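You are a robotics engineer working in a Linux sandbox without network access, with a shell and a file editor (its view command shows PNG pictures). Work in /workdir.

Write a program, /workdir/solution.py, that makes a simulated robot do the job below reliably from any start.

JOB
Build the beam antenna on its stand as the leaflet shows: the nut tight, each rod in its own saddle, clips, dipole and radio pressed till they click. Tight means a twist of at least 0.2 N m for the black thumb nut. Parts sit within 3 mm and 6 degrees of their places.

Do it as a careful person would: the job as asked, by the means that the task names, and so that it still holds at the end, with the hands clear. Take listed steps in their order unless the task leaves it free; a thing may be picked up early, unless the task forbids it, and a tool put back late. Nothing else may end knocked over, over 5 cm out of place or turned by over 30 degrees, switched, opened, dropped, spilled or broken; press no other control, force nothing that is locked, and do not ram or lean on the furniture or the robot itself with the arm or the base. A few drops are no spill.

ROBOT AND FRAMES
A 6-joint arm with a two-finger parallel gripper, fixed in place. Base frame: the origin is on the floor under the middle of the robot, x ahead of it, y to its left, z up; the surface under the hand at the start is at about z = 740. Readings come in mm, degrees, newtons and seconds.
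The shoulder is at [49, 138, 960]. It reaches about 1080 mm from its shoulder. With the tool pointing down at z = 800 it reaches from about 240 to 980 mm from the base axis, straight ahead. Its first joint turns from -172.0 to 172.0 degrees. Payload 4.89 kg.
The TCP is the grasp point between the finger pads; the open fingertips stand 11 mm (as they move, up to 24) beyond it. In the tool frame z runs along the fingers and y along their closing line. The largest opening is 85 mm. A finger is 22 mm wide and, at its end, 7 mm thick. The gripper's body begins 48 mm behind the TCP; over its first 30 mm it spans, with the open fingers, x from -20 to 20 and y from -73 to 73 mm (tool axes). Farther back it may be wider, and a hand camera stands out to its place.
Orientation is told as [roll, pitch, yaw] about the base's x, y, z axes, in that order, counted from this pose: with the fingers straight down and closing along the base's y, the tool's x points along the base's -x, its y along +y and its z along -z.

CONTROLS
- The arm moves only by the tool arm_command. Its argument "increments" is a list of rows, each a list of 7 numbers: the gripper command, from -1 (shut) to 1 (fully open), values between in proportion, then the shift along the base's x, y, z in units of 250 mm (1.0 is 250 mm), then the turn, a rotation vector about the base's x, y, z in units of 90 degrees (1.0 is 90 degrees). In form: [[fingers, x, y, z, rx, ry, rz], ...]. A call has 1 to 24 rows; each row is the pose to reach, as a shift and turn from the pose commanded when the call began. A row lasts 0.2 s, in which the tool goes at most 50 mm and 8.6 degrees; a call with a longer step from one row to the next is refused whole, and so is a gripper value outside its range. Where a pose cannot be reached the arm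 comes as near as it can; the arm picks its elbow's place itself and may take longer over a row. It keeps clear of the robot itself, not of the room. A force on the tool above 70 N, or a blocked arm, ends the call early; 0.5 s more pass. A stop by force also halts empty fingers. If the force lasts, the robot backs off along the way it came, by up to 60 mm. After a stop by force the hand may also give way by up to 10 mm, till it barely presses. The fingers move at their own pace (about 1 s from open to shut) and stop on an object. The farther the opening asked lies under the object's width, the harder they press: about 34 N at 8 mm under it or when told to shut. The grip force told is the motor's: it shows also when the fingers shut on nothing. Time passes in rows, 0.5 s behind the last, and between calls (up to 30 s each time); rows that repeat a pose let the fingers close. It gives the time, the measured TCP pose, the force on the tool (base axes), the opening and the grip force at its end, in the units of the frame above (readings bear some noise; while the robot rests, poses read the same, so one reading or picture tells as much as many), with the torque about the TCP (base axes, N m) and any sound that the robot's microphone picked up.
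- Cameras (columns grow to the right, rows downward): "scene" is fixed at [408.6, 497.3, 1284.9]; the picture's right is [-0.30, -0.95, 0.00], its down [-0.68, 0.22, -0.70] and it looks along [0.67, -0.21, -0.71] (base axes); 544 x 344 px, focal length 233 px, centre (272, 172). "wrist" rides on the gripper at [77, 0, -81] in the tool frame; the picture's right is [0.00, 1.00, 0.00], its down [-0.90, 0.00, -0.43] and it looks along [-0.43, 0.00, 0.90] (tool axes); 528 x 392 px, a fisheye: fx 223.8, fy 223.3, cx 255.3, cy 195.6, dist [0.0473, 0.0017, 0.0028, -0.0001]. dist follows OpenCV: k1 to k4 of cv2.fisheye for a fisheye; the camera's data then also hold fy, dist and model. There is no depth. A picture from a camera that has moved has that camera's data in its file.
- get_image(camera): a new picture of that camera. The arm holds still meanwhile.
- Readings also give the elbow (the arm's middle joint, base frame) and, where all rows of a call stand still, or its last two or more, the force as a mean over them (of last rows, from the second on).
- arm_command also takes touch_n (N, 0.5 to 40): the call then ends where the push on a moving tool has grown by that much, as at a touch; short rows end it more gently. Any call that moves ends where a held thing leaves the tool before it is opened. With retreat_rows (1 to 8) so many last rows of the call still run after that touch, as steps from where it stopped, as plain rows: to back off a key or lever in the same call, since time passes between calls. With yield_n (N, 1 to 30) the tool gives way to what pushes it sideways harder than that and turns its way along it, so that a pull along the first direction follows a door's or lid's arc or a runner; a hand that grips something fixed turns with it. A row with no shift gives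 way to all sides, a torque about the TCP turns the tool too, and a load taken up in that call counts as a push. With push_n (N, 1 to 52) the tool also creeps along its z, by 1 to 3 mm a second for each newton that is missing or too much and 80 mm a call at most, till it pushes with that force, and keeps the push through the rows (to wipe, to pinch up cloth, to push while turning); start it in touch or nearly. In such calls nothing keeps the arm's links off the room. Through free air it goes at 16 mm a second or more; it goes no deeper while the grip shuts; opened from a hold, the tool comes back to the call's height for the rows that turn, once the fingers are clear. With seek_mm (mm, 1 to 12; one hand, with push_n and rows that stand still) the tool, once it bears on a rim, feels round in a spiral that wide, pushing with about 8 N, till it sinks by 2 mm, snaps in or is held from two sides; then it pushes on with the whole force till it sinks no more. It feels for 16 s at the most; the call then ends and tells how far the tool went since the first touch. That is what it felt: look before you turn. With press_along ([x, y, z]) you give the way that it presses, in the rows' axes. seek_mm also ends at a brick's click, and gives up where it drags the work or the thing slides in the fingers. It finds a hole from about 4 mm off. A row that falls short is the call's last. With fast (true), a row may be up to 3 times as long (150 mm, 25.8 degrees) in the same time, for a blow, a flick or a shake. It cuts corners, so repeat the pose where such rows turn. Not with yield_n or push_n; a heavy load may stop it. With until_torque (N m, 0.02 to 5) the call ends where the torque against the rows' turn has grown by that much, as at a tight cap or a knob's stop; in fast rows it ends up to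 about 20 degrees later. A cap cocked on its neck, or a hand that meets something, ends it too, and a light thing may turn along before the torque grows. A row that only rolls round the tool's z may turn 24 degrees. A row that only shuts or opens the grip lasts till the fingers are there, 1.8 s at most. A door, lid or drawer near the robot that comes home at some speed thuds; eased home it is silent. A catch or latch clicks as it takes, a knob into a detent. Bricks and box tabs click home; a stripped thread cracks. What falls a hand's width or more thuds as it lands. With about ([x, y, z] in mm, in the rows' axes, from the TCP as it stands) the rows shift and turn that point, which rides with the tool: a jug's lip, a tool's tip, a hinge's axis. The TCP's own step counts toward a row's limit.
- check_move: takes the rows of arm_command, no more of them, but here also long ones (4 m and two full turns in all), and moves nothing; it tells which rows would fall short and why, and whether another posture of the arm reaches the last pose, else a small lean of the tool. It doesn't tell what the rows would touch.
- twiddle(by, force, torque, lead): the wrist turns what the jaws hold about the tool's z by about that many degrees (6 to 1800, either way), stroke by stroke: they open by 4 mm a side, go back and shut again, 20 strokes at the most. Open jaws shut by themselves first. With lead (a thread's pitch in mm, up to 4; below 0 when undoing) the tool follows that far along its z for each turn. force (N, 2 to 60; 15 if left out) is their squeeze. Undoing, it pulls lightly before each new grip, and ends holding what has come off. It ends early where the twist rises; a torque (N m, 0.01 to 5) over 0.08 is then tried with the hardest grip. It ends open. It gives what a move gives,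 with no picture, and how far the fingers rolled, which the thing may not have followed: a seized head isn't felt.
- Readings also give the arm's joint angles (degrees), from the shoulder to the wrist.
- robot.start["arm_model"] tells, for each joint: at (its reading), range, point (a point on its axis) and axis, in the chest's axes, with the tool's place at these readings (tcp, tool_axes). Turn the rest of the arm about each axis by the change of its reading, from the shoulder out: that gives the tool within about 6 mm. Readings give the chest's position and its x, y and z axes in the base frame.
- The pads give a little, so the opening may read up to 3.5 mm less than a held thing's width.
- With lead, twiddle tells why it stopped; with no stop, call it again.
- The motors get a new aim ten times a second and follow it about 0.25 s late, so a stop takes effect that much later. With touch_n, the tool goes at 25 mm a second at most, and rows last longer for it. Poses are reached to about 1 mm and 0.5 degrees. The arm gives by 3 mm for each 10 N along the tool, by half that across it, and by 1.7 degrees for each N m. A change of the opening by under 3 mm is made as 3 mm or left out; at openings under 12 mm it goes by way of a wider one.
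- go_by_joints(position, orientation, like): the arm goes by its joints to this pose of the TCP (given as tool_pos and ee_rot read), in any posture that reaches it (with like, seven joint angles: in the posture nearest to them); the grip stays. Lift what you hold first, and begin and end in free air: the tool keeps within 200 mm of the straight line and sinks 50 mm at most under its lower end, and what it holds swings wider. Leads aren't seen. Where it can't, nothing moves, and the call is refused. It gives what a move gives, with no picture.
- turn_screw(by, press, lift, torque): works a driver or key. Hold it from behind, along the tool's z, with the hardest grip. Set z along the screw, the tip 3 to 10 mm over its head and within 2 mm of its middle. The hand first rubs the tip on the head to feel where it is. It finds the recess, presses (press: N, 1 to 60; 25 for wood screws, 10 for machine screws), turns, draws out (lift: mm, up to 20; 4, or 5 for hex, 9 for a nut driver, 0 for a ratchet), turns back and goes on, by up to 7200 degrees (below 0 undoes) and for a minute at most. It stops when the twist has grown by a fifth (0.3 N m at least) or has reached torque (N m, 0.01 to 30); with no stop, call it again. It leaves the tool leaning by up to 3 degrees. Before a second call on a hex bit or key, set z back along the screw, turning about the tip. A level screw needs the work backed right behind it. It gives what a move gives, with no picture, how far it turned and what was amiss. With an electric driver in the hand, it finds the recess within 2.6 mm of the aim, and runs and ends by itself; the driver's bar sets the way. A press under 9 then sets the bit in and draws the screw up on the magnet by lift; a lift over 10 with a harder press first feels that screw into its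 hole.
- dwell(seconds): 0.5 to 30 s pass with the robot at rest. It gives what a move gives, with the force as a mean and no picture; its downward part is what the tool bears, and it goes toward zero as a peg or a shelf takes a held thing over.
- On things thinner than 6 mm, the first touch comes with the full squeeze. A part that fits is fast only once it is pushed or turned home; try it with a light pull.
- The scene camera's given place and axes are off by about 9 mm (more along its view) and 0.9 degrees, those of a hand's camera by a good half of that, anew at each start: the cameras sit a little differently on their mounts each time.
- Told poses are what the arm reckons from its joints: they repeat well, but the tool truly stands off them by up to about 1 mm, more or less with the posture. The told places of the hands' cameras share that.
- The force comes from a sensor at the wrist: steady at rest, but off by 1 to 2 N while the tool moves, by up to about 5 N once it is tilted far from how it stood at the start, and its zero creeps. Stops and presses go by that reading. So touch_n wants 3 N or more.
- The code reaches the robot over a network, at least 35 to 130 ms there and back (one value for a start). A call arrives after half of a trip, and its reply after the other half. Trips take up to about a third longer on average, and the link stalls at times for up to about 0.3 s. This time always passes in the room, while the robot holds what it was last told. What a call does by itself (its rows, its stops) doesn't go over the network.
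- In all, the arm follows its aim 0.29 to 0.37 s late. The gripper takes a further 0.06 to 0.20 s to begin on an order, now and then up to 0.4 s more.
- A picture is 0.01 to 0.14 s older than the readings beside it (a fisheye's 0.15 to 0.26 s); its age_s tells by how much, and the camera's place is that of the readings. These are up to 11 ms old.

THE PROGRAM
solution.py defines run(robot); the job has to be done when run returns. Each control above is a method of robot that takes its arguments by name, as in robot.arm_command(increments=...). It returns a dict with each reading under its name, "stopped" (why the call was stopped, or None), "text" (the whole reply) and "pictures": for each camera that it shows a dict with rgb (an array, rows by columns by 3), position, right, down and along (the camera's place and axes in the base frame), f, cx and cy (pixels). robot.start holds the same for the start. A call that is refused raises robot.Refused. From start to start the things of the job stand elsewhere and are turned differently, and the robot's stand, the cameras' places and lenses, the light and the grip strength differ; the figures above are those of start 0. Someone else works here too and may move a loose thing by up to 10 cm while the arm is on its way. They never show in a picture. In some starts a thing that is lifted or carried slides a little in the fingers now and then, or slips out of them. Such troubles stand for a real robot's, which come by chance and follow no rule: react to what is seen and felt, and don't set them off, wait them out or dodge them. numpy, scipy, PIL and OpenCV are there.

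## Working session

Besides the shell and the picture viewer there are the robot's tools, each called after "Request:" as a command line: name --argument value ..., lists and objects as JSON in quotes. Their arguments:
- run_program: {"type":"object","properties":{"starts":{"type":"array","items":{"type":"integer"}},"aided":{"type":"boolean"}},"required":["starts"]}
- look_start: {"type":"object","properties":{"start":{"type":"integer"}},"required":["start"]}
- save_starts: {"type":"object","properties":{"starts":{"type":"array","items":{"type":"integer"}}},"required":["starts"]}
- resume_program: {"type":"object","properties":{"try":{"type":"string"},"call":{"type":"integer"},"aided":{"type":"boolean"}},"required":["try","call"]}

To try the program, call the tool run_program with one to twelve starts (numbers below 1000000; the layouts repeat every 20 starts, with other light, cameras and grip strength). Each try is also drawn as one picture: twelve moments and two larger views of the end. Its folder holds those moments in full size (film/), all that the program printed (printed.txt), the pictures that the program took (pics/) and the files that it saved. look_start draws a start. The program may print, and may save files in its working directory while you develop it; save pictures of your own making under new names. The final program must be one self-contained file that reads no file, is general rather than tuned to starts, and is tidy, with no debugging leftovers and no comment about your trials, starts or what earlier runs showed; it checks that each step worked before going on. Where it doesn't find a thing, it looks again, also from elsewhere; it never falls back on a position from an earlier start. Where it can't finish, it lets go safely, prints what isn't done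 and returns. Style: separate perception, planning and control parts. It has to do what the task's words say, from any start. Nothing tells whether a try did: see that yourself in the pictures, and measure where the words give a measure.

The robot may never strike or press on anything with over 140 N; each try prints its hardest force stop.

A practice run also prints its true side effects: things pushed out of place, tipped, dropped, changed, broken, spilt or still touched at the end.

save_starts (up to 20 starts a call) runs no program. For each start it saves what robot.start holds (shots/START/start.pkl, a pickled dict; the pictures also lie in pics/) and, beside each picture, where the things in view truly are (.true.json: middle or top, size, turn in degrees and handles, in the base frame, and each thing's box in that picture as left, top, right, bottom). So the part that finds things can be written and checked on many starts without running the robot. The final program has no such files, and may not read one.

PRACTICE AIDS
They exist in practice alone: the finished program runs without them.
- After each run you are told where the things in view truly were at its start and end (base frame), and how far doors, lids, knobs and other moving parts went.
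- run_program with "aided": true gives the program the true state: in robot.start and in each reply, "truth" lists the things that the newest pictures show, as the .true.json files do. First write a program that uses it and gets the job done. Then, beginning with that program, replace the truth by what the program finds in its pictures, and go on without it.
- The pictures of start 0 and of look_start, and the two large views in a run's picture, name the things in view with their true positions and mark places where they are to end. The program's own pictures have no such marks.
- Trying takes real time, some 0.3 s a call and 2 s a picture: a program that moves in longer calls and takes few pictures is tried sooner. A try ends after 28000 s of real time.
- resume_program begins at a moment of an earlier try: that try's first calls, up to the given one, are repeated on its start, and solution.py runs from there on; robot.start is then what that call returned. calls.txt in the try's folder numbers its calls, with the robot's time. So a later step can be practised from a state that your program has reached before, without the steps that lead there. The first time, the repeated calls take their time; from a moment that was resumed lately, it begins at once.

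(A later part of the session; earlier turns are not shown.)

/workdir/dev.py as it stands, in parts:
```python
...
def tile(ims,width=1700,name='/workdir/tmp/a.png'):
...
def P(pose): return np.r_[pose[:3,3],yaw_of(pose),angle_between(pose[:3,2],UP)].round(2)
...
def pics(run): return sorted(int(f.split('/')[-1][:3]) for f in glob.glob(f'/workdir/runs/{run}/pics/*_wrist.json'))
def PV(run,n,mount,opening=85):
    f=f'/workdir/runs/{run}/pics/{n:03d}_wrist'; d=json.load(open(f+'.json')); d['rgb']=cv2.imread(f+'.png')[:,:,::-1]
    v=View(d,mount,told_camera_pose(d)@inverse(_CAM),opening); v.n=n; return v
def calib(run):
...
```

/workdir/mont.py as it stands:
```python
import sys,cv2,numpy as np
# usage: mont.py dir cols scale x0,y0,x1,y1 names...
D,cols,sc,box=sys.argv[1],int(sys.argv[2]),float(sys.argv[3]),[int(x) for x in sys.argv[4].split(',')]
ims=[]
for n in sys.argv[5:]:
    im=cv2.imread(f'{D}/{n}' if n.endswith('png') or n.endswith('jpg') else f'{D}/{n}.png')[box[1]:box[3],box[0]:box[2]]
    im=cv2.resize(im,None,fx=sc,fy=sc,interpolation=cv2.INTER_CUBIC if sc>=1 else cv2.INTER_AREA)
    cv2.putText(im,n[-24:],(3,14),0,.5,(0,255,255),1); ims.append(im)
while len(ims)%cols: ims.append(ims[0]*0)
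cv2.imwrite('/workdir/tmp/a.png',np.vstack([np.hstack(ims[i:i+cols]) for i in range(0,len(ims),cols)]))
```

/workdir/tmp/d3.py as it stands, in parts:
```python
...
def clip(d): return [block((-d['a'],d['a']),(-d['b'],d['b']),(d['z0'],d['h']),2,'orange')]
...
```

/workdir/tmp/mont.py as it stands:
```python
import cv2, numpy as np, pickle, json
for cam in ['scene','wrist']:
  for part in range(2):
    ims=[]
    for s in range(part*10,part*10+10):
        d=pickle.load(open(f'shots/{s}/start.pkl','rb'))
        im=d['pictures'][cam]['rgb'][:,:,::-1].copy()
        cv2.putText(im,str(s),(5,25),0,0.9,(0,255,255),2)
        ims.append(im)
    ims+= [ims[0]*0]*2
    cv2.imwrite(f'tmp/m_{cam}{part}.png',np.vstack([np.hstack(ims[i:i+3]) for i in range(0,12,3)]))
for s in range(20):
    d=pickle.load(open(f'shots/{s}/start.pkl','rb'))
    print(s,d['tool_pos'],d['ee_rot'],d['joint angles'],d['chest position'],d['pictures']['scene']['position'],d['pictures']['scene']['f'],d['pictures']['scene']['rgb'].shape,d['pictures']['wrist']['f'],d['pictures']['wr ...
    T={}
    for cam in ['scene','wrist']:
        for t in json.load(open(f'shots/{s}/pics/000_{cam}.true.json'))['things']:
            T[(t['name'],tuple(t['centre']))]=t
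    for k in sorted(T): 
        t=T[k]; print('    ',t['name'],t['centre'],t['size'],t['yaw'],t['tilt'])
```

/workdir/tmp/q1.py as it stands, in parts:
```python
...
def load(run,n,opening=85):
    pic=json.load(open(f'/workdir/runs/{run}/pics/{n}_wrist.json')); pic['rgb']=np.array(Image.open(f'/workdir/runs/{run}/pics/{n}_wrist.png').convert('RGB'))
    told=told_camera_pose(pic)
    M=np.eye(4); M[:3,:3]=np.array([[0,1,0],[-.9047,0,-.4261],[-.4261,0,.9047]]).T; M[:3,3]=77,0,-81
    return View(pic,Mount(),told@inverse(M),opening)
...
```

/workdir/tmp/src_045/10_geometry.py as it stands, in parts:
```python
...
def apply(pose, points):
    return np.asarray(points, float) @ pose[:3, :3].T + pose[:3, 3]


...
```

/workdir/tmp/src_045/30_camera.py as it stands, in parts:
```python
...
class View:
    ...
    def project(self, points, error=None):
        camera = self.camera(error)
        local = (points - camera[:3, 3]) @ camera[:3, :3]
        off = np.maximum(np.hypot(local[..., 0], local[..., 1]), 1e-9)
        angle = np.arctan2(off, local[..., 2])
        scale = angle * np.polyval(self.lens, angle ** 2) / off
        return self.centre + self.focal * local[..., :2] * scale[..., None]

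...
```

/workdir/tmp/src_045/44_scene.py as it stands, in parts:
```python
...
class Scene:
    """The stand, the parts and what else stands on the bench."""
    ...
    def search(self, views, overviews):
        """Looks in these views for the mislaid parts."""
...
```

```bash
cd /workdir && cat > tmp/map.py <<'EOF'
import sys,glob,json,numpy as np
run=sys.argv[1]
calls=[l.split() for l in open(f'runs/{run}/calls.txt')]
g=[c for c in calls if c[3]=='get_image']
fs=sorted(glob.glob(f'runs/{run}/pics/*_wrist.json'))[1:]
print(len(g),len(fs))
T=np.array([[0,1,0],[-.9026,0,-.4305],[-.4305,0,.9026]]).T
for c,f in zip(g,fs):
    n=int(f.split('/')[-1][:3])
    if int(sys.argv[2])<=n<=int(sys.argv[3]):
        d=json.load(open(f)); R=np.array([d['right'],d['down'],d['along']]).T@T.T; tcp=np.array(d['position'])-R@[77,0,-81]
        print('pic',n,'call',c[0],c[1],np.round(tcp).astype(int),'slant %d'%np.degrees(np.arccos(-R[2,2].clip(-1,1))),end=' | ')
EOF
python3 tmp/map.py 045_start315 250 290; echo; sed -n '236,256p' runs/045_start315/calls.txt | tr '\n' ';'; echo; python3 tmp/map.py 045_start312 150 420
```

```text
169 169
pic 251 call 212 436.7 [694 188 861] slant 0 | pic 256 call 217 444.3 [694 189 887] slant 0 | pic 259 call 220 448.5 [549 276 819] slant 0 | pic 264 call 225 455.2 [ 550  186 1051] slant 0 | pic 266 call 227 457.8 [ 550  367 1051] slant 0 | pic 269 call 229 463.1 [576 288 866] slant 0 | pic 271 call 231 467.3 [551 359 865] slant 0 | pic 283 call 242 489.0 [621 433 941] slant 0 | pic 285 call 244 491.5 [619 244 941] slant 0 | pic 287 call 246 494.2 [ 547  250 1051] slant 0 | pic 289 call 248 496.8 [ 547  430 1051] slant 0 | 
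236 479.1 s arm_command;237 480.7 s arm_command;238 483.1 s arm_command;239 484.0 s arm_command;240 487.1 s arm_command;241 488.9 s arm_command;242 489.0 s get_image;243 491.5 s arm_command;244 491.5 s get_image;245 494.1 s arm_command;246 494.2 s get_image;247 496.7 s arm_command;248 496.8 s get_image;249 499.1 s arm_command;250 499.1 s get_image;251 502.6 s arm_command;252 502.8 s get_image;253 507.4 s arm_command;254 507.5 s get_image;255 511.6 s arm_command;256 511.6 s get_image;
128 128
pic 208 call 172 352.4 [670 338 889] slant 0 | pic 211 call 175 358.8 [634  13 832] slant 0 | pic 217 call 180 370.0 [648 490 861] slant 0 | pic 222 call 185 377.4 [648 489 886] slant 0 | pic 225 call 188 383.2 [619 120 832] slant 0 | pic 231 call 193 393.1 [647 379 861] slant 0 | pic 236 call 198 400.5 [647 380 887] slant 0 | pic 239 call 201 405.9 [639 -22 831] slant 0 | pic 248 call 209 420.6 [620 435 941] slant 0 | pic 250 call 211 423.2 [620 244 941] slant 0 | pic 252 call 213 426.5 [ 642  -19 1051] slant 0 | pic 254 call 215 429.1 [ 641  162 1051] slant 0 | pic 256 call 217 431.5 [ 752   71 1051] slant 0 | pic 259 call 219 435.4 [617 -16 871] slant 0 | pic 261 call 221 439.6 [632  49 871] slant 0 | pic 263 call 223 443.8 [697  36 871] slant 0 | pic 267 call 227 454.6 [683 -30 870] slant 0 | pic 272 call 231 463.7 [683   9 833] slant 1 | pic 278 call 237 475.8 [621 434 941] slant 0 | pic 280 call 239 478.4 [619 244 941] slant 0 | pic 282 call 241 482.1 [ 657  -80 1051] slant 0 | pic 284 call 243 484.7 [ 658  100 1051] slant 0 | pic 287 call 245 487.1 [ 768   10 1051] slant 0 | pic 289 call 247 490.9 [618 -16 871] slant 0 | pic 291 call 249 495.1 [632  50 871] slant 0 | pic 293 call 251 499.3 [698  36 870] slant 0 | pic 297 call 255 510.0 [684 -30 870] slant 0 | pic 302 call 259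 519.4 [682   9 833] slant 1 | pic 308 call 265 531.6 [621 434 941] slant 0 | pic 310 call 267 534.2 [620 244 941] slant 0 | pic 312 call 269 537.9 [ 658  -80 1051] slant 0 | pic 314 call 271 540.3 [ 658  100 1051] slant 0 | pic 317 call 273 542.7 [ 768   10 1051] slant 0 | pic 319 call 275 546.5 [618 -16 871] slant 0 | pic 321 call 277 550.7 [631  49 871] slant 0 | pic 323 call 279 554.9 [698  36 871] slant 0 | pic 327 call 283 565.6 [683 -30 870] slant 0 | pic 332 call 287 574.8 [682  10 834] slant 1 | pic 338 call 293 586.9 [621 434 941] slant 0 | pic 340 call 295 589.5 [619 245 941] slant 0 | pic 342 call 297 593.2 [ 657  -81 1051] slant 0 | pic 344 call 299 595.8 [ 658  100 1051] slant 0 | pic 346 call 301 598.2 [ 767   10 1051] slant 0 | pic 349 call 303 602.1 [619 -17 871] slant 0 | pic 351 call 305 606.3 [633  49 871] slant 0 | pic 353 call 307 610.4 [699  36 871] slant 0 | pic 357 call 311 621.2 [685 -31 872] slant 0 | pic 361 call 315 630.2 [683  10 833] slant 1 | pic 368 call 321 642.4 [621 435 941] slant 0 | pic 370 call 323 644.9 [619 244 941] slant 0 | pic 372 call 325 648.6 [ 658  -80 1051] slant 0 | pic 374 call 327 651.0 [ 658  100 1052] slant 0 | pic 376 call 329 653.4 [ 768   10 1051] slant 0 | pic 378 call 331 657.2 [618 -16 871] slant 0 | pic 380 call 333 661.4 [633  49 871] slant 0 | pic 382 call 335 665.6 [698  36 871] slant 0 | pic 387 call 339 676.3 [684 -30 871] slant 0 | pic 391 call 343 685.4 [683  10 833] slant 1 | pic 397 call 349 697.8 [621 434 941] slant 0 | pic 399 call 351 700.3 [620 244 941] slant 0 | pic 401 call 353 704.1 [ 658  -80 1051] slant 0 | pic 404 call 355 706.8 [ 658  100 1051] slant 0 | pic 406 call 357 709.2 [ 768   10 1051] slant 0 | pic 408 call 359 712.9 [619 -16 872] slant 0 | pic 410 call 361 717.1 [633  50 872] slant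 0 | pic 412 call 363 721.3 [699  36 871] slant 0 | pic 416 call 367 732.1 [684 -30 871] slant 0 | pic 420 call 371 741.2 [683  10 834] slant 1 | 
```

```bash
cd /workdir && cat > tmp/peek.py <<'EOF'
def run(robot):
    print(robot.start["text"][:700])
    for _ in range(2):
        robot.get_image(camera="wrist"); robot.get_image(camera="scene")
        robot.dwell(seconds=0.5)
EOF
cp tmp/peek.py solution.py; python3 mont.py runs/045_start312/pics 3 1 0,0,528,392 239_wrist 252_wrist 259_wrist 261_wrist 263_wrist 267_wrist 272_wrist 289_wrist 302_wrist; python3 tmp/map.py 045_start312 420 470
```

```text
128 128
pic 420 call 371 741.2 [683  10 834] slant 1 | pic 426 call 376 749.6 [681 -89 787] slant 0 | pic 433 call 383 759.7 [682 -89 818] slant 0 | pic 438 call 388 770.7 [694 297 861] slant 0 | pic 443 call 393 778.4 [694 297 885] slant 0 | pic 446 call 396 783.0 [670  91 832] slant 0 | pic 452 call 401 792.5 [692 243 862] slant 0 | pic 457 call 406 800.8 [693 244 887] slant 0 | pic 460 call 409 805.2 [629  49 831] slant 0 | pic 465 call 414 814.1 [646 189 861] slant 0 | pic 470 call 419 822.4 [647 189 886] slant 0 | 
```

Request:
resume_program --try "045_start315" --call 240 --aided true

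```text
start 315: the program ran to its end; ended at 489 s after 6 calls; force stops 0; side effects: ba clip4 on the floor; picture: runs/047_start315/film.png
truly, at the start (base frame, mm): antenna boom middle [774.0, 266.0, 755.0], turned -93.0 degrees; red antenna rod middle [597.0, 44.0, 759.0], turned -76.0 degrees; yellow antenna rod middle [572.0, 149.0, 759.0], turned -76.0 degrees; green antenna rod middle [606.0, 9.0, 759.0], turned -76.0 degrees; blue antenna rod middle [580.0, 114.0, 759.0], turned -76.0 degrees; purple antenna rod middle [589.0, 79.0, 759.0], turned -76.0 degrees; black thumb nut middle [650.0, -58.0, 747.0], turned -176.0 degrees; orange rod clip middle [642.0, 430.0, 747.0], turned -68.0 degrees; orange rod clip middle [566.0, 497.0, 747.0], turned -58.0 degrees; orange rod clip middle [567.0, 448.0, 747.0], turned -87.0 degrees; orange rod clip middle [603.0, 278.0, 747.0], turned -64.0 degrees; orange rod clip middle [550.0, 278.0, 747.0], turned -71.0 degrees; white dipole block middle [837.0, -68.0, 750.0], turned 5.0 degrees; teal link radio middle [725.0, 33.0, 773.0], turned -121.0 degrees; rod rest middle [589.0, 79.0, 750.0], turned -76.0 degrees; plug stand middle [725.0, 33.0, 748.0], turned -121.0 degrees
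truly, at the end (base frame, mm): antenna boom middle [670.0, 340.0, 809.0], turned -90.0 degrees; red antenna rod middle [671.0, 489.0, 814.0], turned -90.0 degrees; yellow antenna rod middle [671.0, 380.0, 814.0], turned -91.0 degrees; green antenna rod middle [670.0, 298.0, 814.0], turned -90.0 degrees; blue antenna rod middle [669.0, 244.0, 814.0], turned -90.0 degrees; purple antenna rod middle [670.0, 190.0, 814.0], turned -90.0 degrees; black thumb nut middle [670.0, 340.0, 816.0], turned 127.0 degrees; orange rod clip middle [690.0, 120.0, 747.0], turned 157.0 degrees; orange rod clip middle [787.0, 520.0, 747.0], turned 121.0 degrees; orange rod clip middle [567.0, 448.0, 747.0], turned -87.0 degrees; orange rod clip middle [561.0, 216.0, 747.0], turned 26.0 degrees; white dipole block middle [837.0, -68.0, 750.0], turned 5.0 degrees; teal link radio middle [725.0, 33.0, 773.0], turned -121.0 degrees; leaflet middle [967.0, 301.0, 873.0], turned -91.0 degrees; rod rest middle [589.0, 79.0, 750.0], turned -76.0 degrees
time: 487.1
tool_pos: [620.8, 433.5, 939.5]
ee_rot: [-0.3, 0.0, -0.1]
contact_force: [-0.4, -0.3, -0.6]
mean force: [-0.34, 0.09, -0.66]
torque: [0.02, -0.07, 0.0]
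width: 17.5
gripper_force: 0.0
joint angles: [26.9, 32.6, 0.0, 77.7, 110.2, 90.3, 27.0]
elbow: [261.0, 110.0, 1318.2]
joints allow a turn about the tool's z of: [140.0, -200.0]
chest position: [-0.2, 0.0, 960.0]
chest axes: [[1.0, 0.0, 0.0], [0.0, 1.0, 0.0], [0.0, 0.0, 1.0]]
```

View /workdir/tmp/a.png

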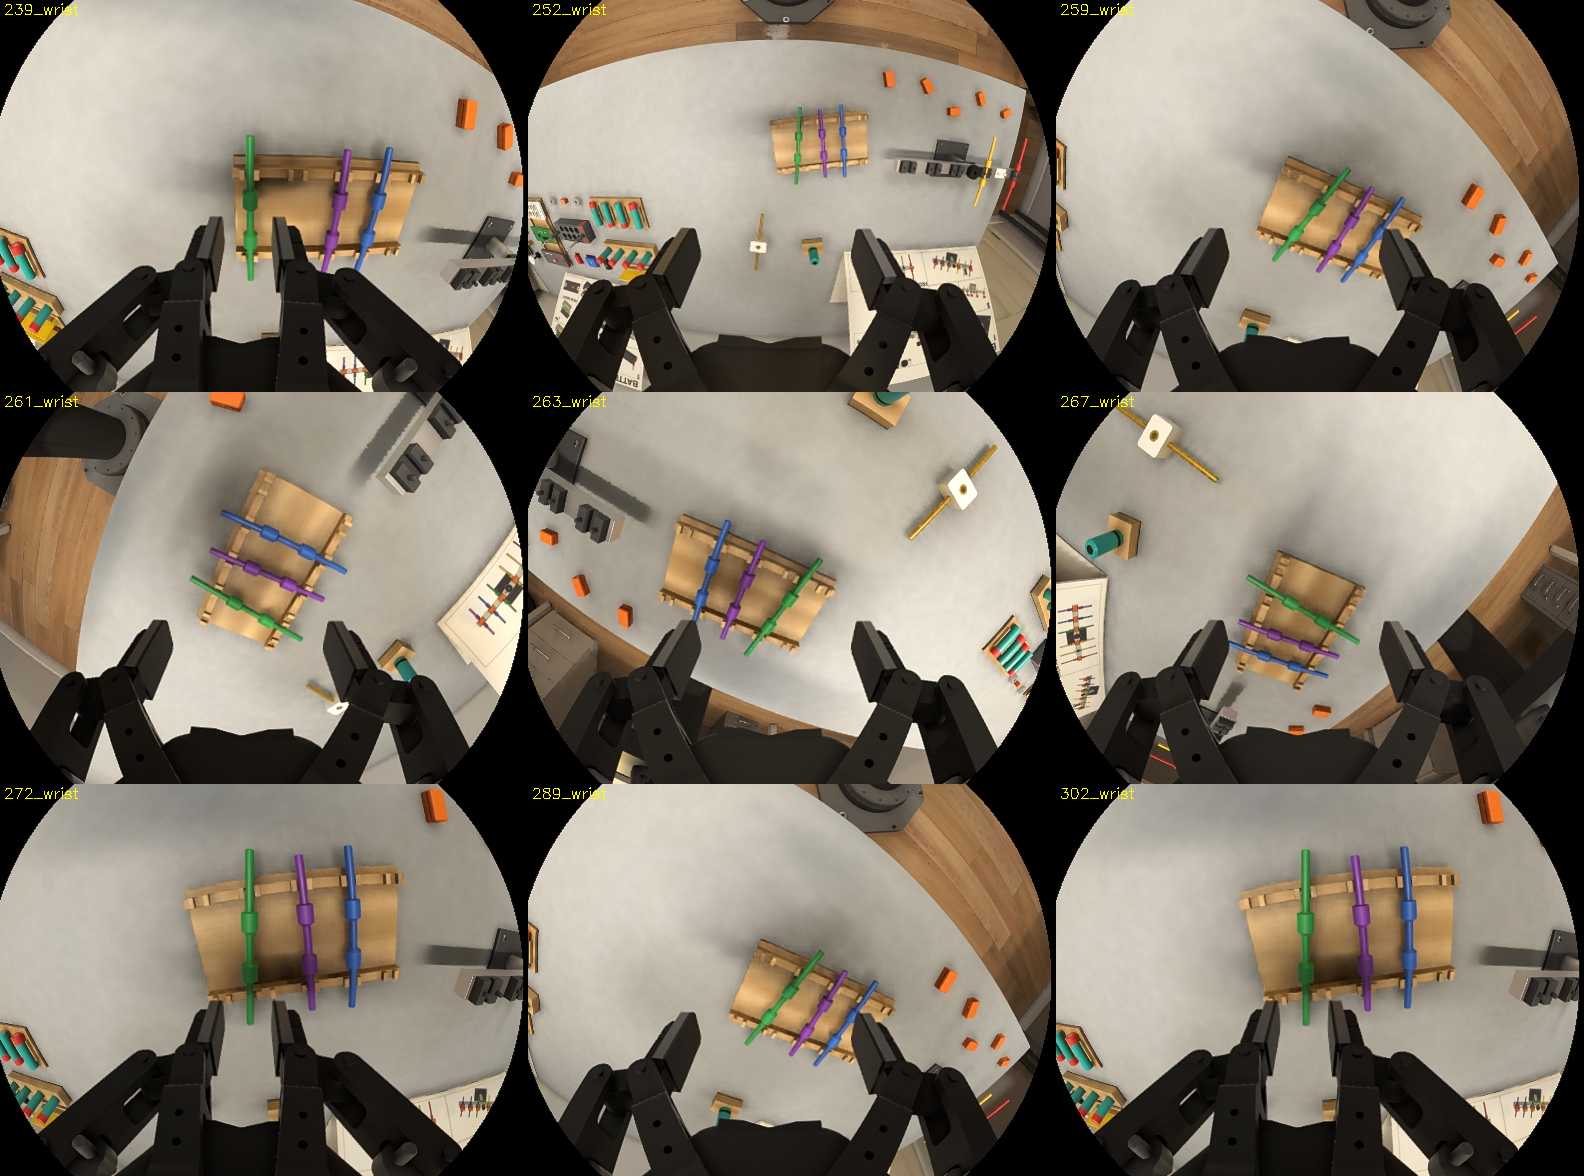

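Request:
resume_program --try "045_start315" --call 238 --aided true

```text
start 315: the program ran to its end; ended at 486 s after 6 calls; force stops 0; side effects: ba clip4 on the floor; picture: runs/048_start315/film.png
truly, at the start (base frame, mm): antenna boom middle [774.0, 266.0, 755.0], turned -93.0 degrees; red antenna rod middle [597.0, 44.0, 759.0], turned -76.0 degrees; yellow antenna rod middle [572.0, 149.0, 759.0], turned -76.0 degrees; green antenna rod middle [606.0, 9.0, 759.0], turned -76.0 degrees; blue antenna rod middle [580.0, 114.0, 759.0], turned -76.0 degrees; purple antenna rod middle [589.0, 79.0, 759.0], turned -76.0 degrees; black thumb nut middle [650.0, -58.0, 747.0], turned -176.0 degrees; orange rod clip middle [642.0, 430.0, 747.0], turned -68.0 degrees; orange rod clip middle [566.0, 497.0, 747.0], turned -58.0 degrees; orange rod clip middle [567.0, 448.0, 747.0], turned -87.0 degrees; orange rod clip middle [603.0, 278.0, 747.0], turned -64.0 degrees; orange rod clip middle [550.0, 278.0, 747.0], turned -71.0 degrees; white dipole block middle [837.0, -68.0, 750.0], turned 5.0 degrees; teal link radio middle [725.0, 33.0, 773.0], turned -121.0 degrees; rod rest middle [589.0, 79.0, 750.0], turned -76.0 degrees; plug stand middle [725.0, 33.0, 748.0], turned -121.0 degrees
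truly, at the end (base frame, mm): antenna boom middle [670.0, 340.0, 809.0], turned -90.0 degrees; red antenna rod middle [671.0, 489.0, 814.0], turned -90.0 degrees; yellow antenna rod middle [671.0, 380.0, 814.0], turned -91.0 degrees; green antenna rod middle [670.0, 298.0, 814.0], turned -90.0 degrees; blue antenna rod middle [669.0, 244.0, 814.0], turned -90.0 degrees; purple antenna rod middle [670.0, 190.0, 814.0], turned -90.0 degrees; black thumb nut middle [670.0, 340.0, 816.0], turned 127.0 degrees; orange rod clip middle [690.0, 120.0, 747.0], turned 157.0 degrees; orange rod clip middle [787.0, 520.0, 747.0], turned 121.0 degrees; orange rod clip middle [567.0, 448.0, 747.0], turned -87.0 degrees; orange rod clip middle [561.0, 216.0, 747.0], turned 26.0 degrees; white dipole block middle [837.0, -68.0, 750.0], turned 5.0 degrees; teal link radio middle [725.0, 33.0, 773.0], turned -121.0 degrees; rod rest middle [589.0, 79.0, 750.0], turned -76.0 degrees; plug stand middle [725.0, 33.0, 748.0], turned -121.0 degrees; leaflet middle [967.0, 301.0, 873.0], turned -91.0 degrees
time: 483.1
tool_pos: [547.1, 340.2, 787.8]
ee_rot: [0.2, -29.9, 11.6]
contact_force: [0.3, 0.3, -1.4]
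mean force: [0.64, 0.28, -2.08]
torque: [-0.01, -0.06, -0.01]
width: 17.5
gripper_force: 0.0
joint angles: [24.5, 33.7, 0.0, 124.9, 187.9, 96.2, 11.2]
elbow: [272.0, 104.0, 1314.2]
joints allow a turn about the tool's z of: [160.0, -180.0]
chest position: [-0.1, 0.0, 960.0]
chest axes: [[1.0, 0.0, 0.0], [0.0, 1.0, 0.0], [0.0, 0.0, 1.0]]
stopped in row 10: the held thing left the tool; the commanded pose is now the measured one
```

Request:
resume_program --try "045_start312" --call 232 --aided true

```text
start 312: the program ran to its end; ended at 470 s after 6 calls; force stops 0; side effects: ba rod rest is still touched; picture: runs/049_start312/film.png
truly, at the start (base frame, mm): antenna boom middle [762.0, 367.0, 755.0], turned -98.0 degrees; red antenna rod middle [657.0, 17.0, 759.0], turned -82.0 degrees; yellow antenna rod middle [642.0, 124.0, 759.0], turned -82.0 degrees; green antenna rod middle [663.0, -18.0, 759.0], turned -82.0 degrees; blue antenna rod middle [647.0, 88.0, 759.0], turned -82.0 degrees; purple antenna rod middle [652.0, 53.0, 759.0], turned -82.0 degrees; black thumb nut middle [687.0, 222.0, 747.0], turned 53.0 degrees; orange rod clip middle [546.0, 487.0, 747.0], turned -61.0 degrees; orange rod clip middle [590.0, 385.0, 747.0], turned -121.0 degrees; orange rod clip middle [645.0, 454.0, 747.0], turned -104.0 degrees; orange rod clip middle [569.0, 321.0, 747.0], turned -79.0 degrees; orange rod clip middle [577.0, 210.0, 747.0], turned -100.0 degrees; white dipole block middle [872.0, -67.0, 750.0], turned -98.0 degrees; teal link radio middle [881.0, 51.0, 773.0], turned -83.0 degrees; rod rest middle [652.0, 52.0, 750.0], turned -82.0 degrees; plug stand middle [881.0, 51.0, 748.0], turned -83.0 degrees
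truly, at the end (base frame, mm): antenna boom middle [670.0, 340.0, 809.0], turned -90.0 degrees; red antenna rod middle [671.0, 490.0, 814.0], turned -90.0 degrees; yellow antenna rod middle [671.0, 380.0, 814.0], turned -90.0 degrees; green antenna rod middle [658.0, 11.0, 760.0], turned 88.0 degrees; blue antenna rod middle [647.0, 89.0, 759.0], turned -82.0 degrees; purple antenna rod middle [652.0, 53.0, 759.0], turned -82.0 degrees; black thumb nut middle [670.0, 340.0, 816.0], turned -21.0 degrees; orange rod clip middle [546.0, 487.0, 747.0], turned -61.0 degrees; orange rod clip middle [530.0, 168.0, 747.0], turned -166.0 degrees; orange rod clip middle [530.0, 392.0, 747.0], turned -149.0 degrees; orange rod clip middle [569.0, 321.0, 747.0], turned -79.0 degrees; orange rod clip middle [531.0, 247.0, 747.0], turned -145.0 degrees; white dipole block middle [872.0, -67.0, 750.0], turned -98.0 degrees; teal link radio middle [881.0, 51.0, 773.0], turned -83.0 degrees; rod rest middle [652.0, 53.0, 750.0], turned -82.0 degrees; plug stand middle [881.0, 51.0, 748.0], turned -83.0 degrees
time: 467.4
tool_pos: [681.6, 9.5, 784.8]
ee_rot: [-0.1, 1.2, -1.2]
contact_force: [0.2, -0.5, 1.0]
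torque: [0.08, -0.01, 0.01]
width: 27.5
gripper_force: 0.0
joint angles: [-11.4, 34.4, 0.0, 101.7, 134.9, 90.3, -10.2]
elbow: [296.8, -40.9, 1311.0]
joints allow a turn about the tool's z of: [180.0, -160.0]
chest position: [0.1, -0.2, 959.9]
chest axes: [[1.0, 0.0, 0.0], [0.0, 1.0, 0.0], [0.0, 0.0, 1.0]]
stopped in row 14: the force on the tool changed by as much as was asked; the commanded pose now lies on the row's line, as far along as the tool got
```

```bash
cd /workdir && cat src/51_grips.py src/50_reach.py; sed -n '226,240p' runs/045_start312/calls.txt | tr '\n' ';'
```

```text
# ----------------------------------------------------------------------------
# Planning: how the parts can be gripped.
# ----------------------------------------------------------------------------

@dataclass(frozen=True)
class Pinch:
    """A pair of faces by which a part can be taken."""
    point: tuple
    closing: float           # 0 closes along the part's y, 90 along its x
    width: float
    depths: tuple            # how far past the point the fingertips may go: down, sideways and up
    cost: float = 0.0
    swing: float = 180.0     # the hand may come from so far round the closing line

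    def tool(self, flip, tilt):
        """The tool's pose in the part's frame, swung by tilt about the closing line.

        The fingertips stop short of the sides that they point to, for on these the part may stand.
        """
        way = np.array([math.sin(math.radians(tilt)), math.cos(math.radians(tilt))])
        depths = np.array([self.depths[1], self.depths[0 if way[1] > 0 else 2]]) - 11 * np.abs(way[::-1])
        facing = np.abs(way) > 0.45
        tip = np.sign(way) * depths if facing.all() else way * depths[facing] / np.abs(way[facing])
        return (shift(*self.point) @ turn(z=self.closing + flip) @ DOWN @ shift(tip[0], 0, tip[1])
                @ turn(y=tilt) @ shift(z=-finger_length(self.width)))


MAKESHIFT = 5.0              # a pinch that costs so much serves only to shift a part or turn it over
PINCHES = {
    BOOM: ([Pinch((x, 0, 9), 0, 20, (6, 14, 0), abs(x) / 6) for x in (0, 12, -12)]
           + [Pinch((SADDLE_X[colour], 0, 20), 90, 28, (3.5, 8, 0), MAKESHIFT) for colour in ("green", "yellow")]),
    NUT: [Pinch((0, 0, 9), 0, 28, (4, 12, 3))],
    CLIP: [Pinch((0, 0, 8), 0, 16, (3, 12, 3)), Pinch((0, 0, 8), 90, 28, (4, 6, 3), 2, 15),
           Pinch((0, 0, 6.5), 90, 28, (4.5, 6, 4.5), MAKESHIFT)],
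    DIPOLE: ([Pinch((0, 0, 11), 90, 34, (6, 12, 6))]
             + [Pinch((x, 0, 10), 0, 28, (8, 6, 8), MAKESHIFT) for x in (11, -11)]),
    RADIO: [Pinch((0, 0, 24), 0, 20, (7, 8, 10)), Pinch((0, 0, 36), 0, 20, (8, 8, 3), MAKESHIFT),
            Pinch((0, 0, 8), 0, 20, (3, 8, 10), MAKESHIFT)],
    **{rod: [Pinch((0, side * y, 0), 90, width, (4, 14, 4), cost) for side in (1, -1) for y, width, cost in
             ((23.5, 12, 0), (30, 12, 2), (16, 12, MAKESHIFT), (8, 12, MAKESHIFT), (48, 6, MAKESHIFT + 3))]
       for rod in RODS.values()},
}


def boxed(columns, low, high):
    """Those of the points, given as three rows, that lie in a box."""
    inside = (columns > low[:, None]) & (columns < high[:, None])
    return columns[:, inside[0] & inside[1] & inside[2]]


class Clutter:
    """All that stands in the way, as points."""

    def __init__(self, things):
        self.points = points_of(things)
        self._columns = np.ascontiguousarray(self.points.T)

    def room(self, solids, poses, enough=12.0):
        """The least gap that solids leave to the clutter at these poses, up to `enough`."""
        middles = np.array([solid.pose[:3, 3] for solid in solids])
        spans = np.array([np.abs(solid.pose[:3, :3]) @ solid.half for solid in solids])
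        lows, highs, least = middles - spans, middles + spans, enough
        for pose in poses:
            local = boxed(pose[:3, :3].T @ (self._columns - pose[:3, 3:]), lows.min(0) - least, highs.max(0) + least)
            for solid, low, high in zip(solids, lows, highs) if local.size else ():
                close = boxed(local, low - least, high + least)
                if close.size:
                    least = min(least, solid.gap(close.T).min())
                if least < 0:
                    return least
        return least


@lru_cache(maxsize=None)
def grips_of(kind, swing, makeshift=False):
    """(pinch, the tool in the part's frame) for the grips that are swung no further than this."""
    part = Clutter([(kind.solids, shift())])
    grips = [(pinch, pinch.tool(flip, tilt)) for pinch in PINCHES[kind] if makeshift or pinch.cost < MAKESHIFT
             for flip in (0, 180) for tilt in range(-165, 181, 15) if abs(tilt) <= min(swing, pinch.swing)]
    return [(pinch, grip) for pinch, grip in grips if part.room(hand_solids(pinch.width + 4), [grip]) > 1.0]

# ----------------------------------------------------------------------------
# Planning: where the hand can go.
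# ----------------------------------------------------------------------------

DOWN = turn(y=180)           # the tool's axes with the fingers straight down


def hand_at(x, y, z, yaw=0.0):
    return upright(x, y, z, yaw) @ DOWN


def near(a, b, length, angle):
    off = untwist(inverse(a) @ b)
    return np.linalg.norm(off[:3]) <= length and np.linalg.norm(off[3:]) <= angle


class Reach:
    """The limits that the arm's length and its wrist set to the hand."""

    def __init__(self, start):
        model = start["arm_model"]
        points = np.array(model["point"]) + start["chest position"]
        across = np.array(model["axis"][1])
        flat = points - np.outer((points - points[0]) @ across, across)
        self.shoulder = points[0]
        self.side = (points[6] - points[0]) @ across
        self.length = np.linalg.norm(flat[3] - flat[1]) + np.linalg.norm(flat[4] - flat[3])
        self.link = abs((points[6] - points[5]) @ unit(model["axis"][5]))
        self.hand = abs((np.array(model["tcp"]) + start["chest position"] - points[5]) @ unit(model["axis"][6]))
        self.roll_limit = model["range"][6][1]

    def wrist(self, pose):
        """The wrist's frame for a tool pose: x along its link, y along the arm's level axes."""
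        middle = pose[:3, 3] - self.hand * pose[:3, 2]
        x, y, _ = middle - self.shoulder
        swing = math.atan2(y, x) - math.asin(min(self.side / math.hypot(x, y), 1.0))
        across = np.array([-math.sin(swing), math.cos(swing), 0.0])
        link = unit(np.cross(pose[:3, 2], across))
        frame = shift(*middle)
        frame[:3, :3] = np.c_[link, across, np.cross(link, across)]
        return frame

    def wrist_solids(self):
        return [block((-self.link - 50, 50), (-self.side - 55, 50), (-50, 50))]

    def posture(self, pose):
        """The first joint's angle, the wrist's roll, and how far the arm is stretched (1 at most)."""
        wrist = self.wrist(pose)
        link = wrist[:3, 0]
        roll = math.atan2(-pose[:3, 0] @ np.cross(pose[:3, 2], link), -pose[:3, 0] @ link)
        stretch = np.linalg.norm(apply(wrist, (-self.link, -self.side, 0)) - self.shoulder) / self.length
        return heading(wrist), math.degrees(roll), stretch

    def allows(self, pose):
        _, roll, stretch = self.posture(pose)
        return abs(roll) < self.roll_limit - 12 and 0.35 < stretch < 0.992

    def within(self, pose, stretch=0.996):
        """A pose, drawn towards the robot as far as the arm's length asks."""
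        while self.posture(pose)[2] > stretch:
            pose = shift(*-2 * unit(self.wrist(pose)[:2, 3])) @ pose
        return pose

    def line(self, start, end, step, turn_step):
        """Poses after start, in a line as straight as the reach allows; the hand turns the way that the wrist can."""
        (swing, roll, _), (end_swing, end_roll, _) = self.posture(start), self.posture(end)
        guess = (end_swing - end_roll) - (swing - roll)
        spin = guess + wrap(heading(end) - heading(start) - guess)
        lean = untwist(inverse(start) @ turn(z=-spin) @ end)[3:]
        count = math.ceil(max(distance(start, end) / step, math.hypot(spin, *lean) / turn_step, 1))
        poses = []
        for share in np.arange(1, count + 1) / count:
            pose = turn(z=share * spin) @ start @ turn(*share * lean)
            pose[:3, 3] = start[:3, 3] + share * (end - start)[:3, 3]
            poses.append(self.within(pose))
        if max(map(distance, [start, *poses], poses)) > 48:
            return self.line(start, end, 0.8 * step, 0.8 * turn_step)
        return poses


def heading(tool):
    """The hand's yaw, told by its closing line, which stays nearly level."""
    return math.degrees(math.atan2(-tool[0, 1], tool[1, 1]))


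def slant(tool):
    """How far the fingers are from pointing straight down."""
    return 180 - lean_of(tool)


226 454.5 s arm_command;227 454.6 s get_image;228 457.6 s arm_command;229 462.3 s arm_command;230 463.6 s arm_command;231 463.7 s get_image;232 467.4 s arm_command;233 468.3 s arm_command;234 470.2 s arm_command;235 474.1 s arm_command;236 475.7 s arm_command;237 475.8 s get_image;238 478.3 s arm_command;239 478.4 s get_image;240 482.0 s arm_command;
```

```bash
cd /workdir && cat > tmp/s5.py <<'EOF'
exec(open('/workdir/dev.py').read())
run='045_start312'; m,stand=calib(run)
pickle.dump((m.error,m._told,stand),open('/workdir/tmp/c312.pkl','wb'))
ov=[PV(run,n,m) for n in pics(run)[1:5]]
sc=Scene(); sc.stand=stand; sc.search(ov,ov)
rest=sc.fixtures['rest'][1]; print(P(rest))
ims=[]
for n in (211,239,272,263):
    v=PV(run,n,m,28); im=(255*np.clip(v.rgb/255,0,1)).astype(np.uint8)[:,:,::-1]
    box=(150,50,430,300); S=3
    im=cv2.resize(im[box[1]:box[3],box[0]:box[2]],None,fx=S,fy=S,interpolation=cv2.INTER_CUBIC)
    for y,c in ((39,(0,0,255)),(47,(255,0,0))):
        for s in (1,-1):
            for p in v.project(apply(rest,[(x,s*y,21) for x in np.arange(-85,86,5)])):
                q=(p-box[:2]+.5)*S-.5; cv2.circle(im,(int(round(q[0])),int(round(q[1]))),1,c,-1)
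    ims.append(im)
tile(ims)
EOF
python3 tmp/s5.py
```

```text
[652.19  52.08 740.    98.24   0.  ]
```

View /workdir/tmp/a.png

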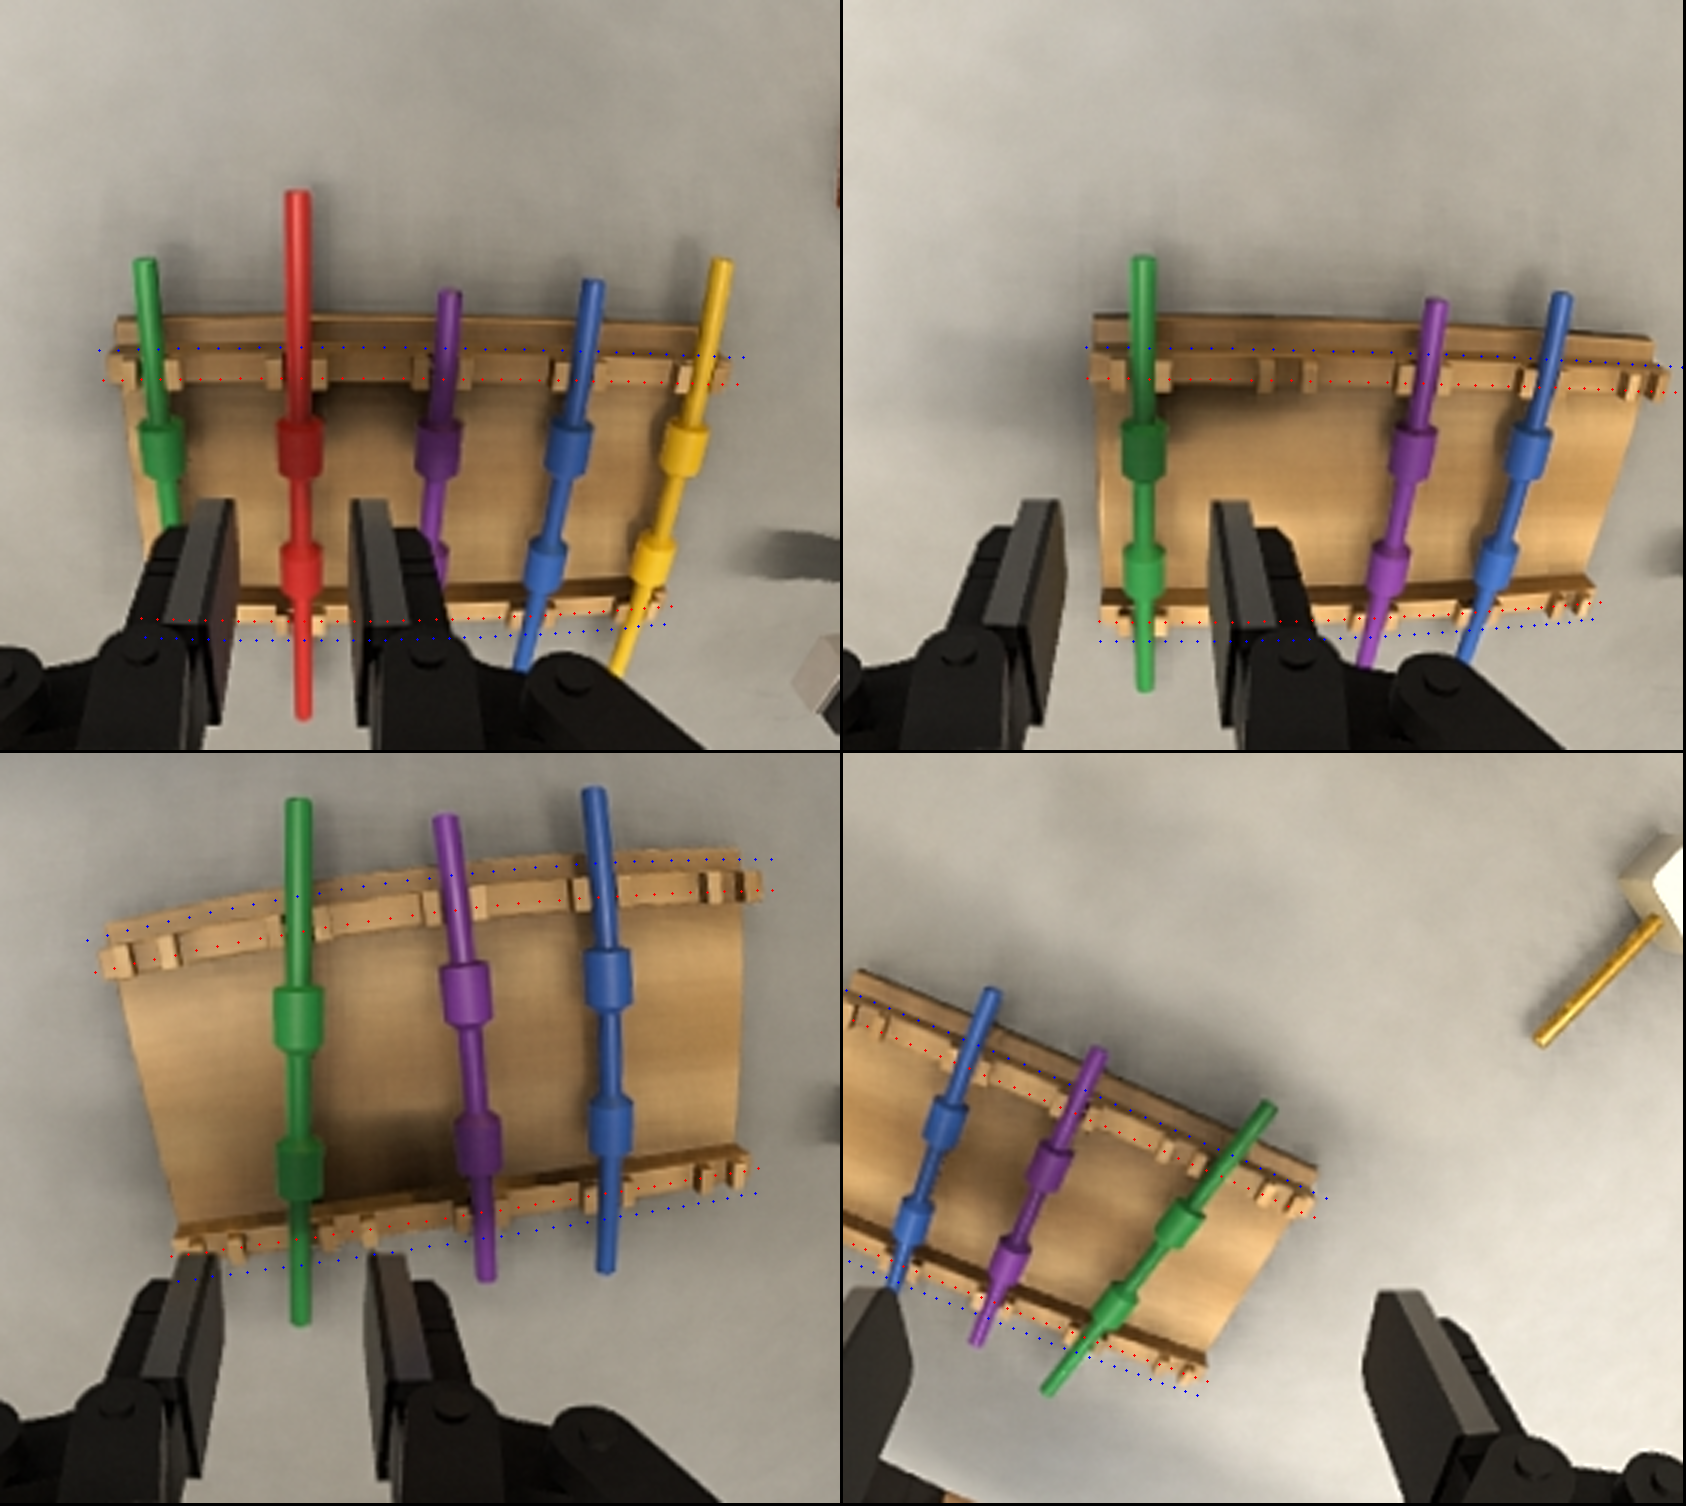

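```bash
cd /workdir && python3 tmp/map.py 045_start318 170 290; echo; python3 tmp/map.py 045_start329 170 300
```

```text
65 65
pic 171 call 138 316.9 [570 340 890] slant 0 | pic 175 call 142 324.4 [477 -24 832] slant 0 | pic 182 call 148 336.9 [546 489 861] slant 0 | pic 187 call 153 345.1 [547 489 887] slant 0 | pic 191 call 156 351.1 [533  80 831] slant 0 | pic 196 call 161 361.4 [593 379 862] slant 0 | pic 201 call 166 369.4 [594 379 887] slant 0 | pic 205 call 169 375.1 [520 -64 831] slant 0 | pic 210 call 174 386.3 [593 297 861] slant 0 | pic 216 call 179 393.8 [593 298 886] slant 0 | pic 219 call 182 399.0 [482  47 831] slant 0 | pic 224 call 187 408.9 [547 242 861] slant 0 | pic 229 call 191 415.0 [547 243 861] slant 0 | pic 233 call 195 421.3 [547 243 862] slant 0 | pic 238 call 200 429.7 [483  49 802] slant 0 | pic 246 call 207 441.0 [483  48 831] slant 0 | pic 251 call 212 450.9 [546 242 862] slant 0 | pic 257 call 217 458.4 [546 242 886] slant 0 | pic 260 call 220 463.1 [526   8 832] slant 0 | pic 265 call 225 473.0 [593 189 861] slant 0 | pic 270 call 230 480.6 [593 189 887] slant 0 | pic 274 call 233 484.9 [446 214 820] slant 0 | pic 279 call 238 495.4 [569 489 867] slant 0 | pic 286 call 245 507.4 [570 489 897] slant 0 | pic 290 call 248 512.6 [454 274 819] slant 0 | 
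80 80
pic 197 call 161 352.8 [770 440 890] slant 0 | pic 200 call 164 358.5 [676 173 832] slant 14 | pic 207 call 170 371.2 [741 591 864] slant 15 | pic 213 call 176 383.0 [759 540 932] slant 0 | pic 215 call 178 387.2 [670 615 932] slant 0 | pic 218 call 180 391.5 [754 524 932] slant 0 | pic 222 call 184 402.4 [704 607 932] slant 0 | pic 224 call 186 408.1 [743 540 928] slant 0 | pic 227 call 188 412.4 [705 602 927] slant 0 | pic 235 call 196 430.1 [741 591 862] slant 0 | pic 241 call 201 437.9 [742 591 887] slant 0 | pic 244 call 204 443.5 [867 192 817] slant 0 | pic 249 call 209 453.8 [795 481 861] slant 0 | pic 255 call 214 461.7 [795 481 886] slant 0 | pic 258 call 217 466.9 [702 142 831] slant 0 | pic 265 call 224 480.4 [721 535 941] slant 0 | pic 268 call 226 483.0 [721 346 941] slant 0 | pic 270 call 228 486.6 [ 701   53 1051] slant 0 | pic 272 call 230 489.1 [ 701  233 1051] slant 0 | pic 274 call 232 491.5 [ 812  142 1051] slant 0 | pic 276 call 234 495.8 [694 111 871] slant 0 | pic 278 call 236 500.0 [692 178 871] slant 0 | pic 280 call 238 504.3 [760 179 871] slant 0 | pic 285 call 242 515.2 [761 111 871] slant 0 | pic 289 call 246 524.5 [746 151 832] slant 0 | pic 294 call 251 535.1 [795 399 861] slant 0 | pic 300 call 256 543.0 [795 399 887] slant 0 | 
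```

```bash
cd /workdir && python3 mont.py runs/045_start318/pics 4 2 160,130,360,330 219_wrist 224_wrist 229_wrist 233_wrist 246_wrist 251_wrist 257_wrist 210_wrist; sed -n '186,200p' runs/045_start318/calls.txt | tr '\n' ';'
```

```text
186 408.9 s arm_command;187 408.9 s get_image;188 410.6 s arm_command;189 413.2 s arm_command;190 414.9 s arm_command;191 415.0 s get_image;192 416.7 s arm_command;193 419.5 s arm_command;194 421.2 s arm_command;195 421.3 s get_image;196 423.0 s arm_command;197 425.8 s arm_command;198 426.7 s arm_command;199 429.7 s arm_command;200 429.7 s get_image;
```

Request:
resume_program --try "045_start318" --call 189 --aided true

```text
start 318: the program ran to its end; ended at 415 s after 6 calls; force stops 0; side effects: ba blue is still touched; picture: runs/050_start318/film.png
truly, at the start (base frame, mm): antenna boom middle [673.0, 371.0, 755.0], turned -97.0 degrees; red antenna rod middle [500.0, -24.0, 759.0], turned -95.0 degrees; yellow antenna rod middle [509.0, 83.0, 759.0], turned -95.0 degrees; green antenna rod middle [497.0, -60.0, 759.0], turned -95.0 degrees; blue antenna rod middle [506.0, 47.0, 759.0], turned -95.0 degrees; purple antenna rod middle [503.0, 11.0, 759.0], turned -95.0 degrees; black thumb nut middle [516.0, 232.0, 747.0], turned -142.0 degrees; orange rod clip middle [566.0, 505.0, 747.0], turned -78.0 degrees; orange rod clip middle [456.0, 521.0, 747.0], turned -90.0 degrees; orange rod clip middle [436.0, 413.0, 747.0], turned -56.0 degrees; orange rod clip middle [483.0, 346.0, 747.0], turned -63.0 degrees; orange rod clip middle [454.0, 276.0, 747.0], turned -56.0 degrees; white dipole block middle [648.0, 12.0, 750.0], turned 15.0 degrees; teal link radio middle [730.0, 98.0,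 773.0], turned -89.0 degrees; rod rest middle [503.0, 11.0, 750.0], turned -95.0 degrees; plug stand middle [730.0, 98.0, 748.0], turned -89.0 degrees
truly, at the end (base frame, mm): antenna boom middle [570.0, 340.0, 809.0], turned -90.0 degrees; red antenna rod middle [570.0, 490.0, 814.0], turned -90.0 degrees; yellow antenna rod middle [570.0, 379.0, 814.0], turned -90.0 degrees; green antenna rod middle [570.0, 298.0, 814.0], turned -90.0 degrees; blue antenna rod middle [570.0, 243.0, 814.0], turned -90.0 degrees; purple antenna rod middle [503.0, 11.0, 759.0], turned -95.0 degrees; black thumb nut middle [570.0, 340.0, 816.0], turned 139.0 degrees; orange rod clip middle [750.0, 472.0, 747.0], turned -123.0 degrees; orange rod clip middle [456.0, 521.0, 747.0], turned -90.0 degrees; orange rod clip middle [436.0, 413.0, 747.0], turned -56.0 degrees; orange rod clip middle [446.0, 216.0, 747.0], turned 26.0 degrees; orange rod clip middle [454.0, 276.0, 747.0], turned -56.0 degrees; white dipole block middle [648.0, 12.0, 750.0], turned 15.0 degrees; teal link radio middle [730.0, 98.0, 773.0], turned -89.0 degrees; plug stand middle [730.0, 98.0, 748.0], turned -89.0 degrees; rod rest middle [503.0, 11.0, 750.0], turned -95.0 degrees
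time: 413.2
tool_pos: [547.3, 243.2, 834.9]
ee_rot: [-0.1, -0.1, 0.5]
contact_force: [-0.5, -0.4, 3.3]
torque: [0.07, 0.0, 0.01]
width: 11.6
gripper_force: 25.3
joint angles: [12.3, 21.1, 0.0, 114.4, 135.5, 90.1, 11.9]
elbow: [208.1, 38.9, 1356.9]
joints allow a turn about the tool's z of: [160.0, -180.0]
chest position: [-0.2, 0.0, 960.2]
chest axes: [[1.0, 0.0, 0.0001], [0.0, 1.0, 0.0], [-0.0001, 0.0, 1.0]]
```

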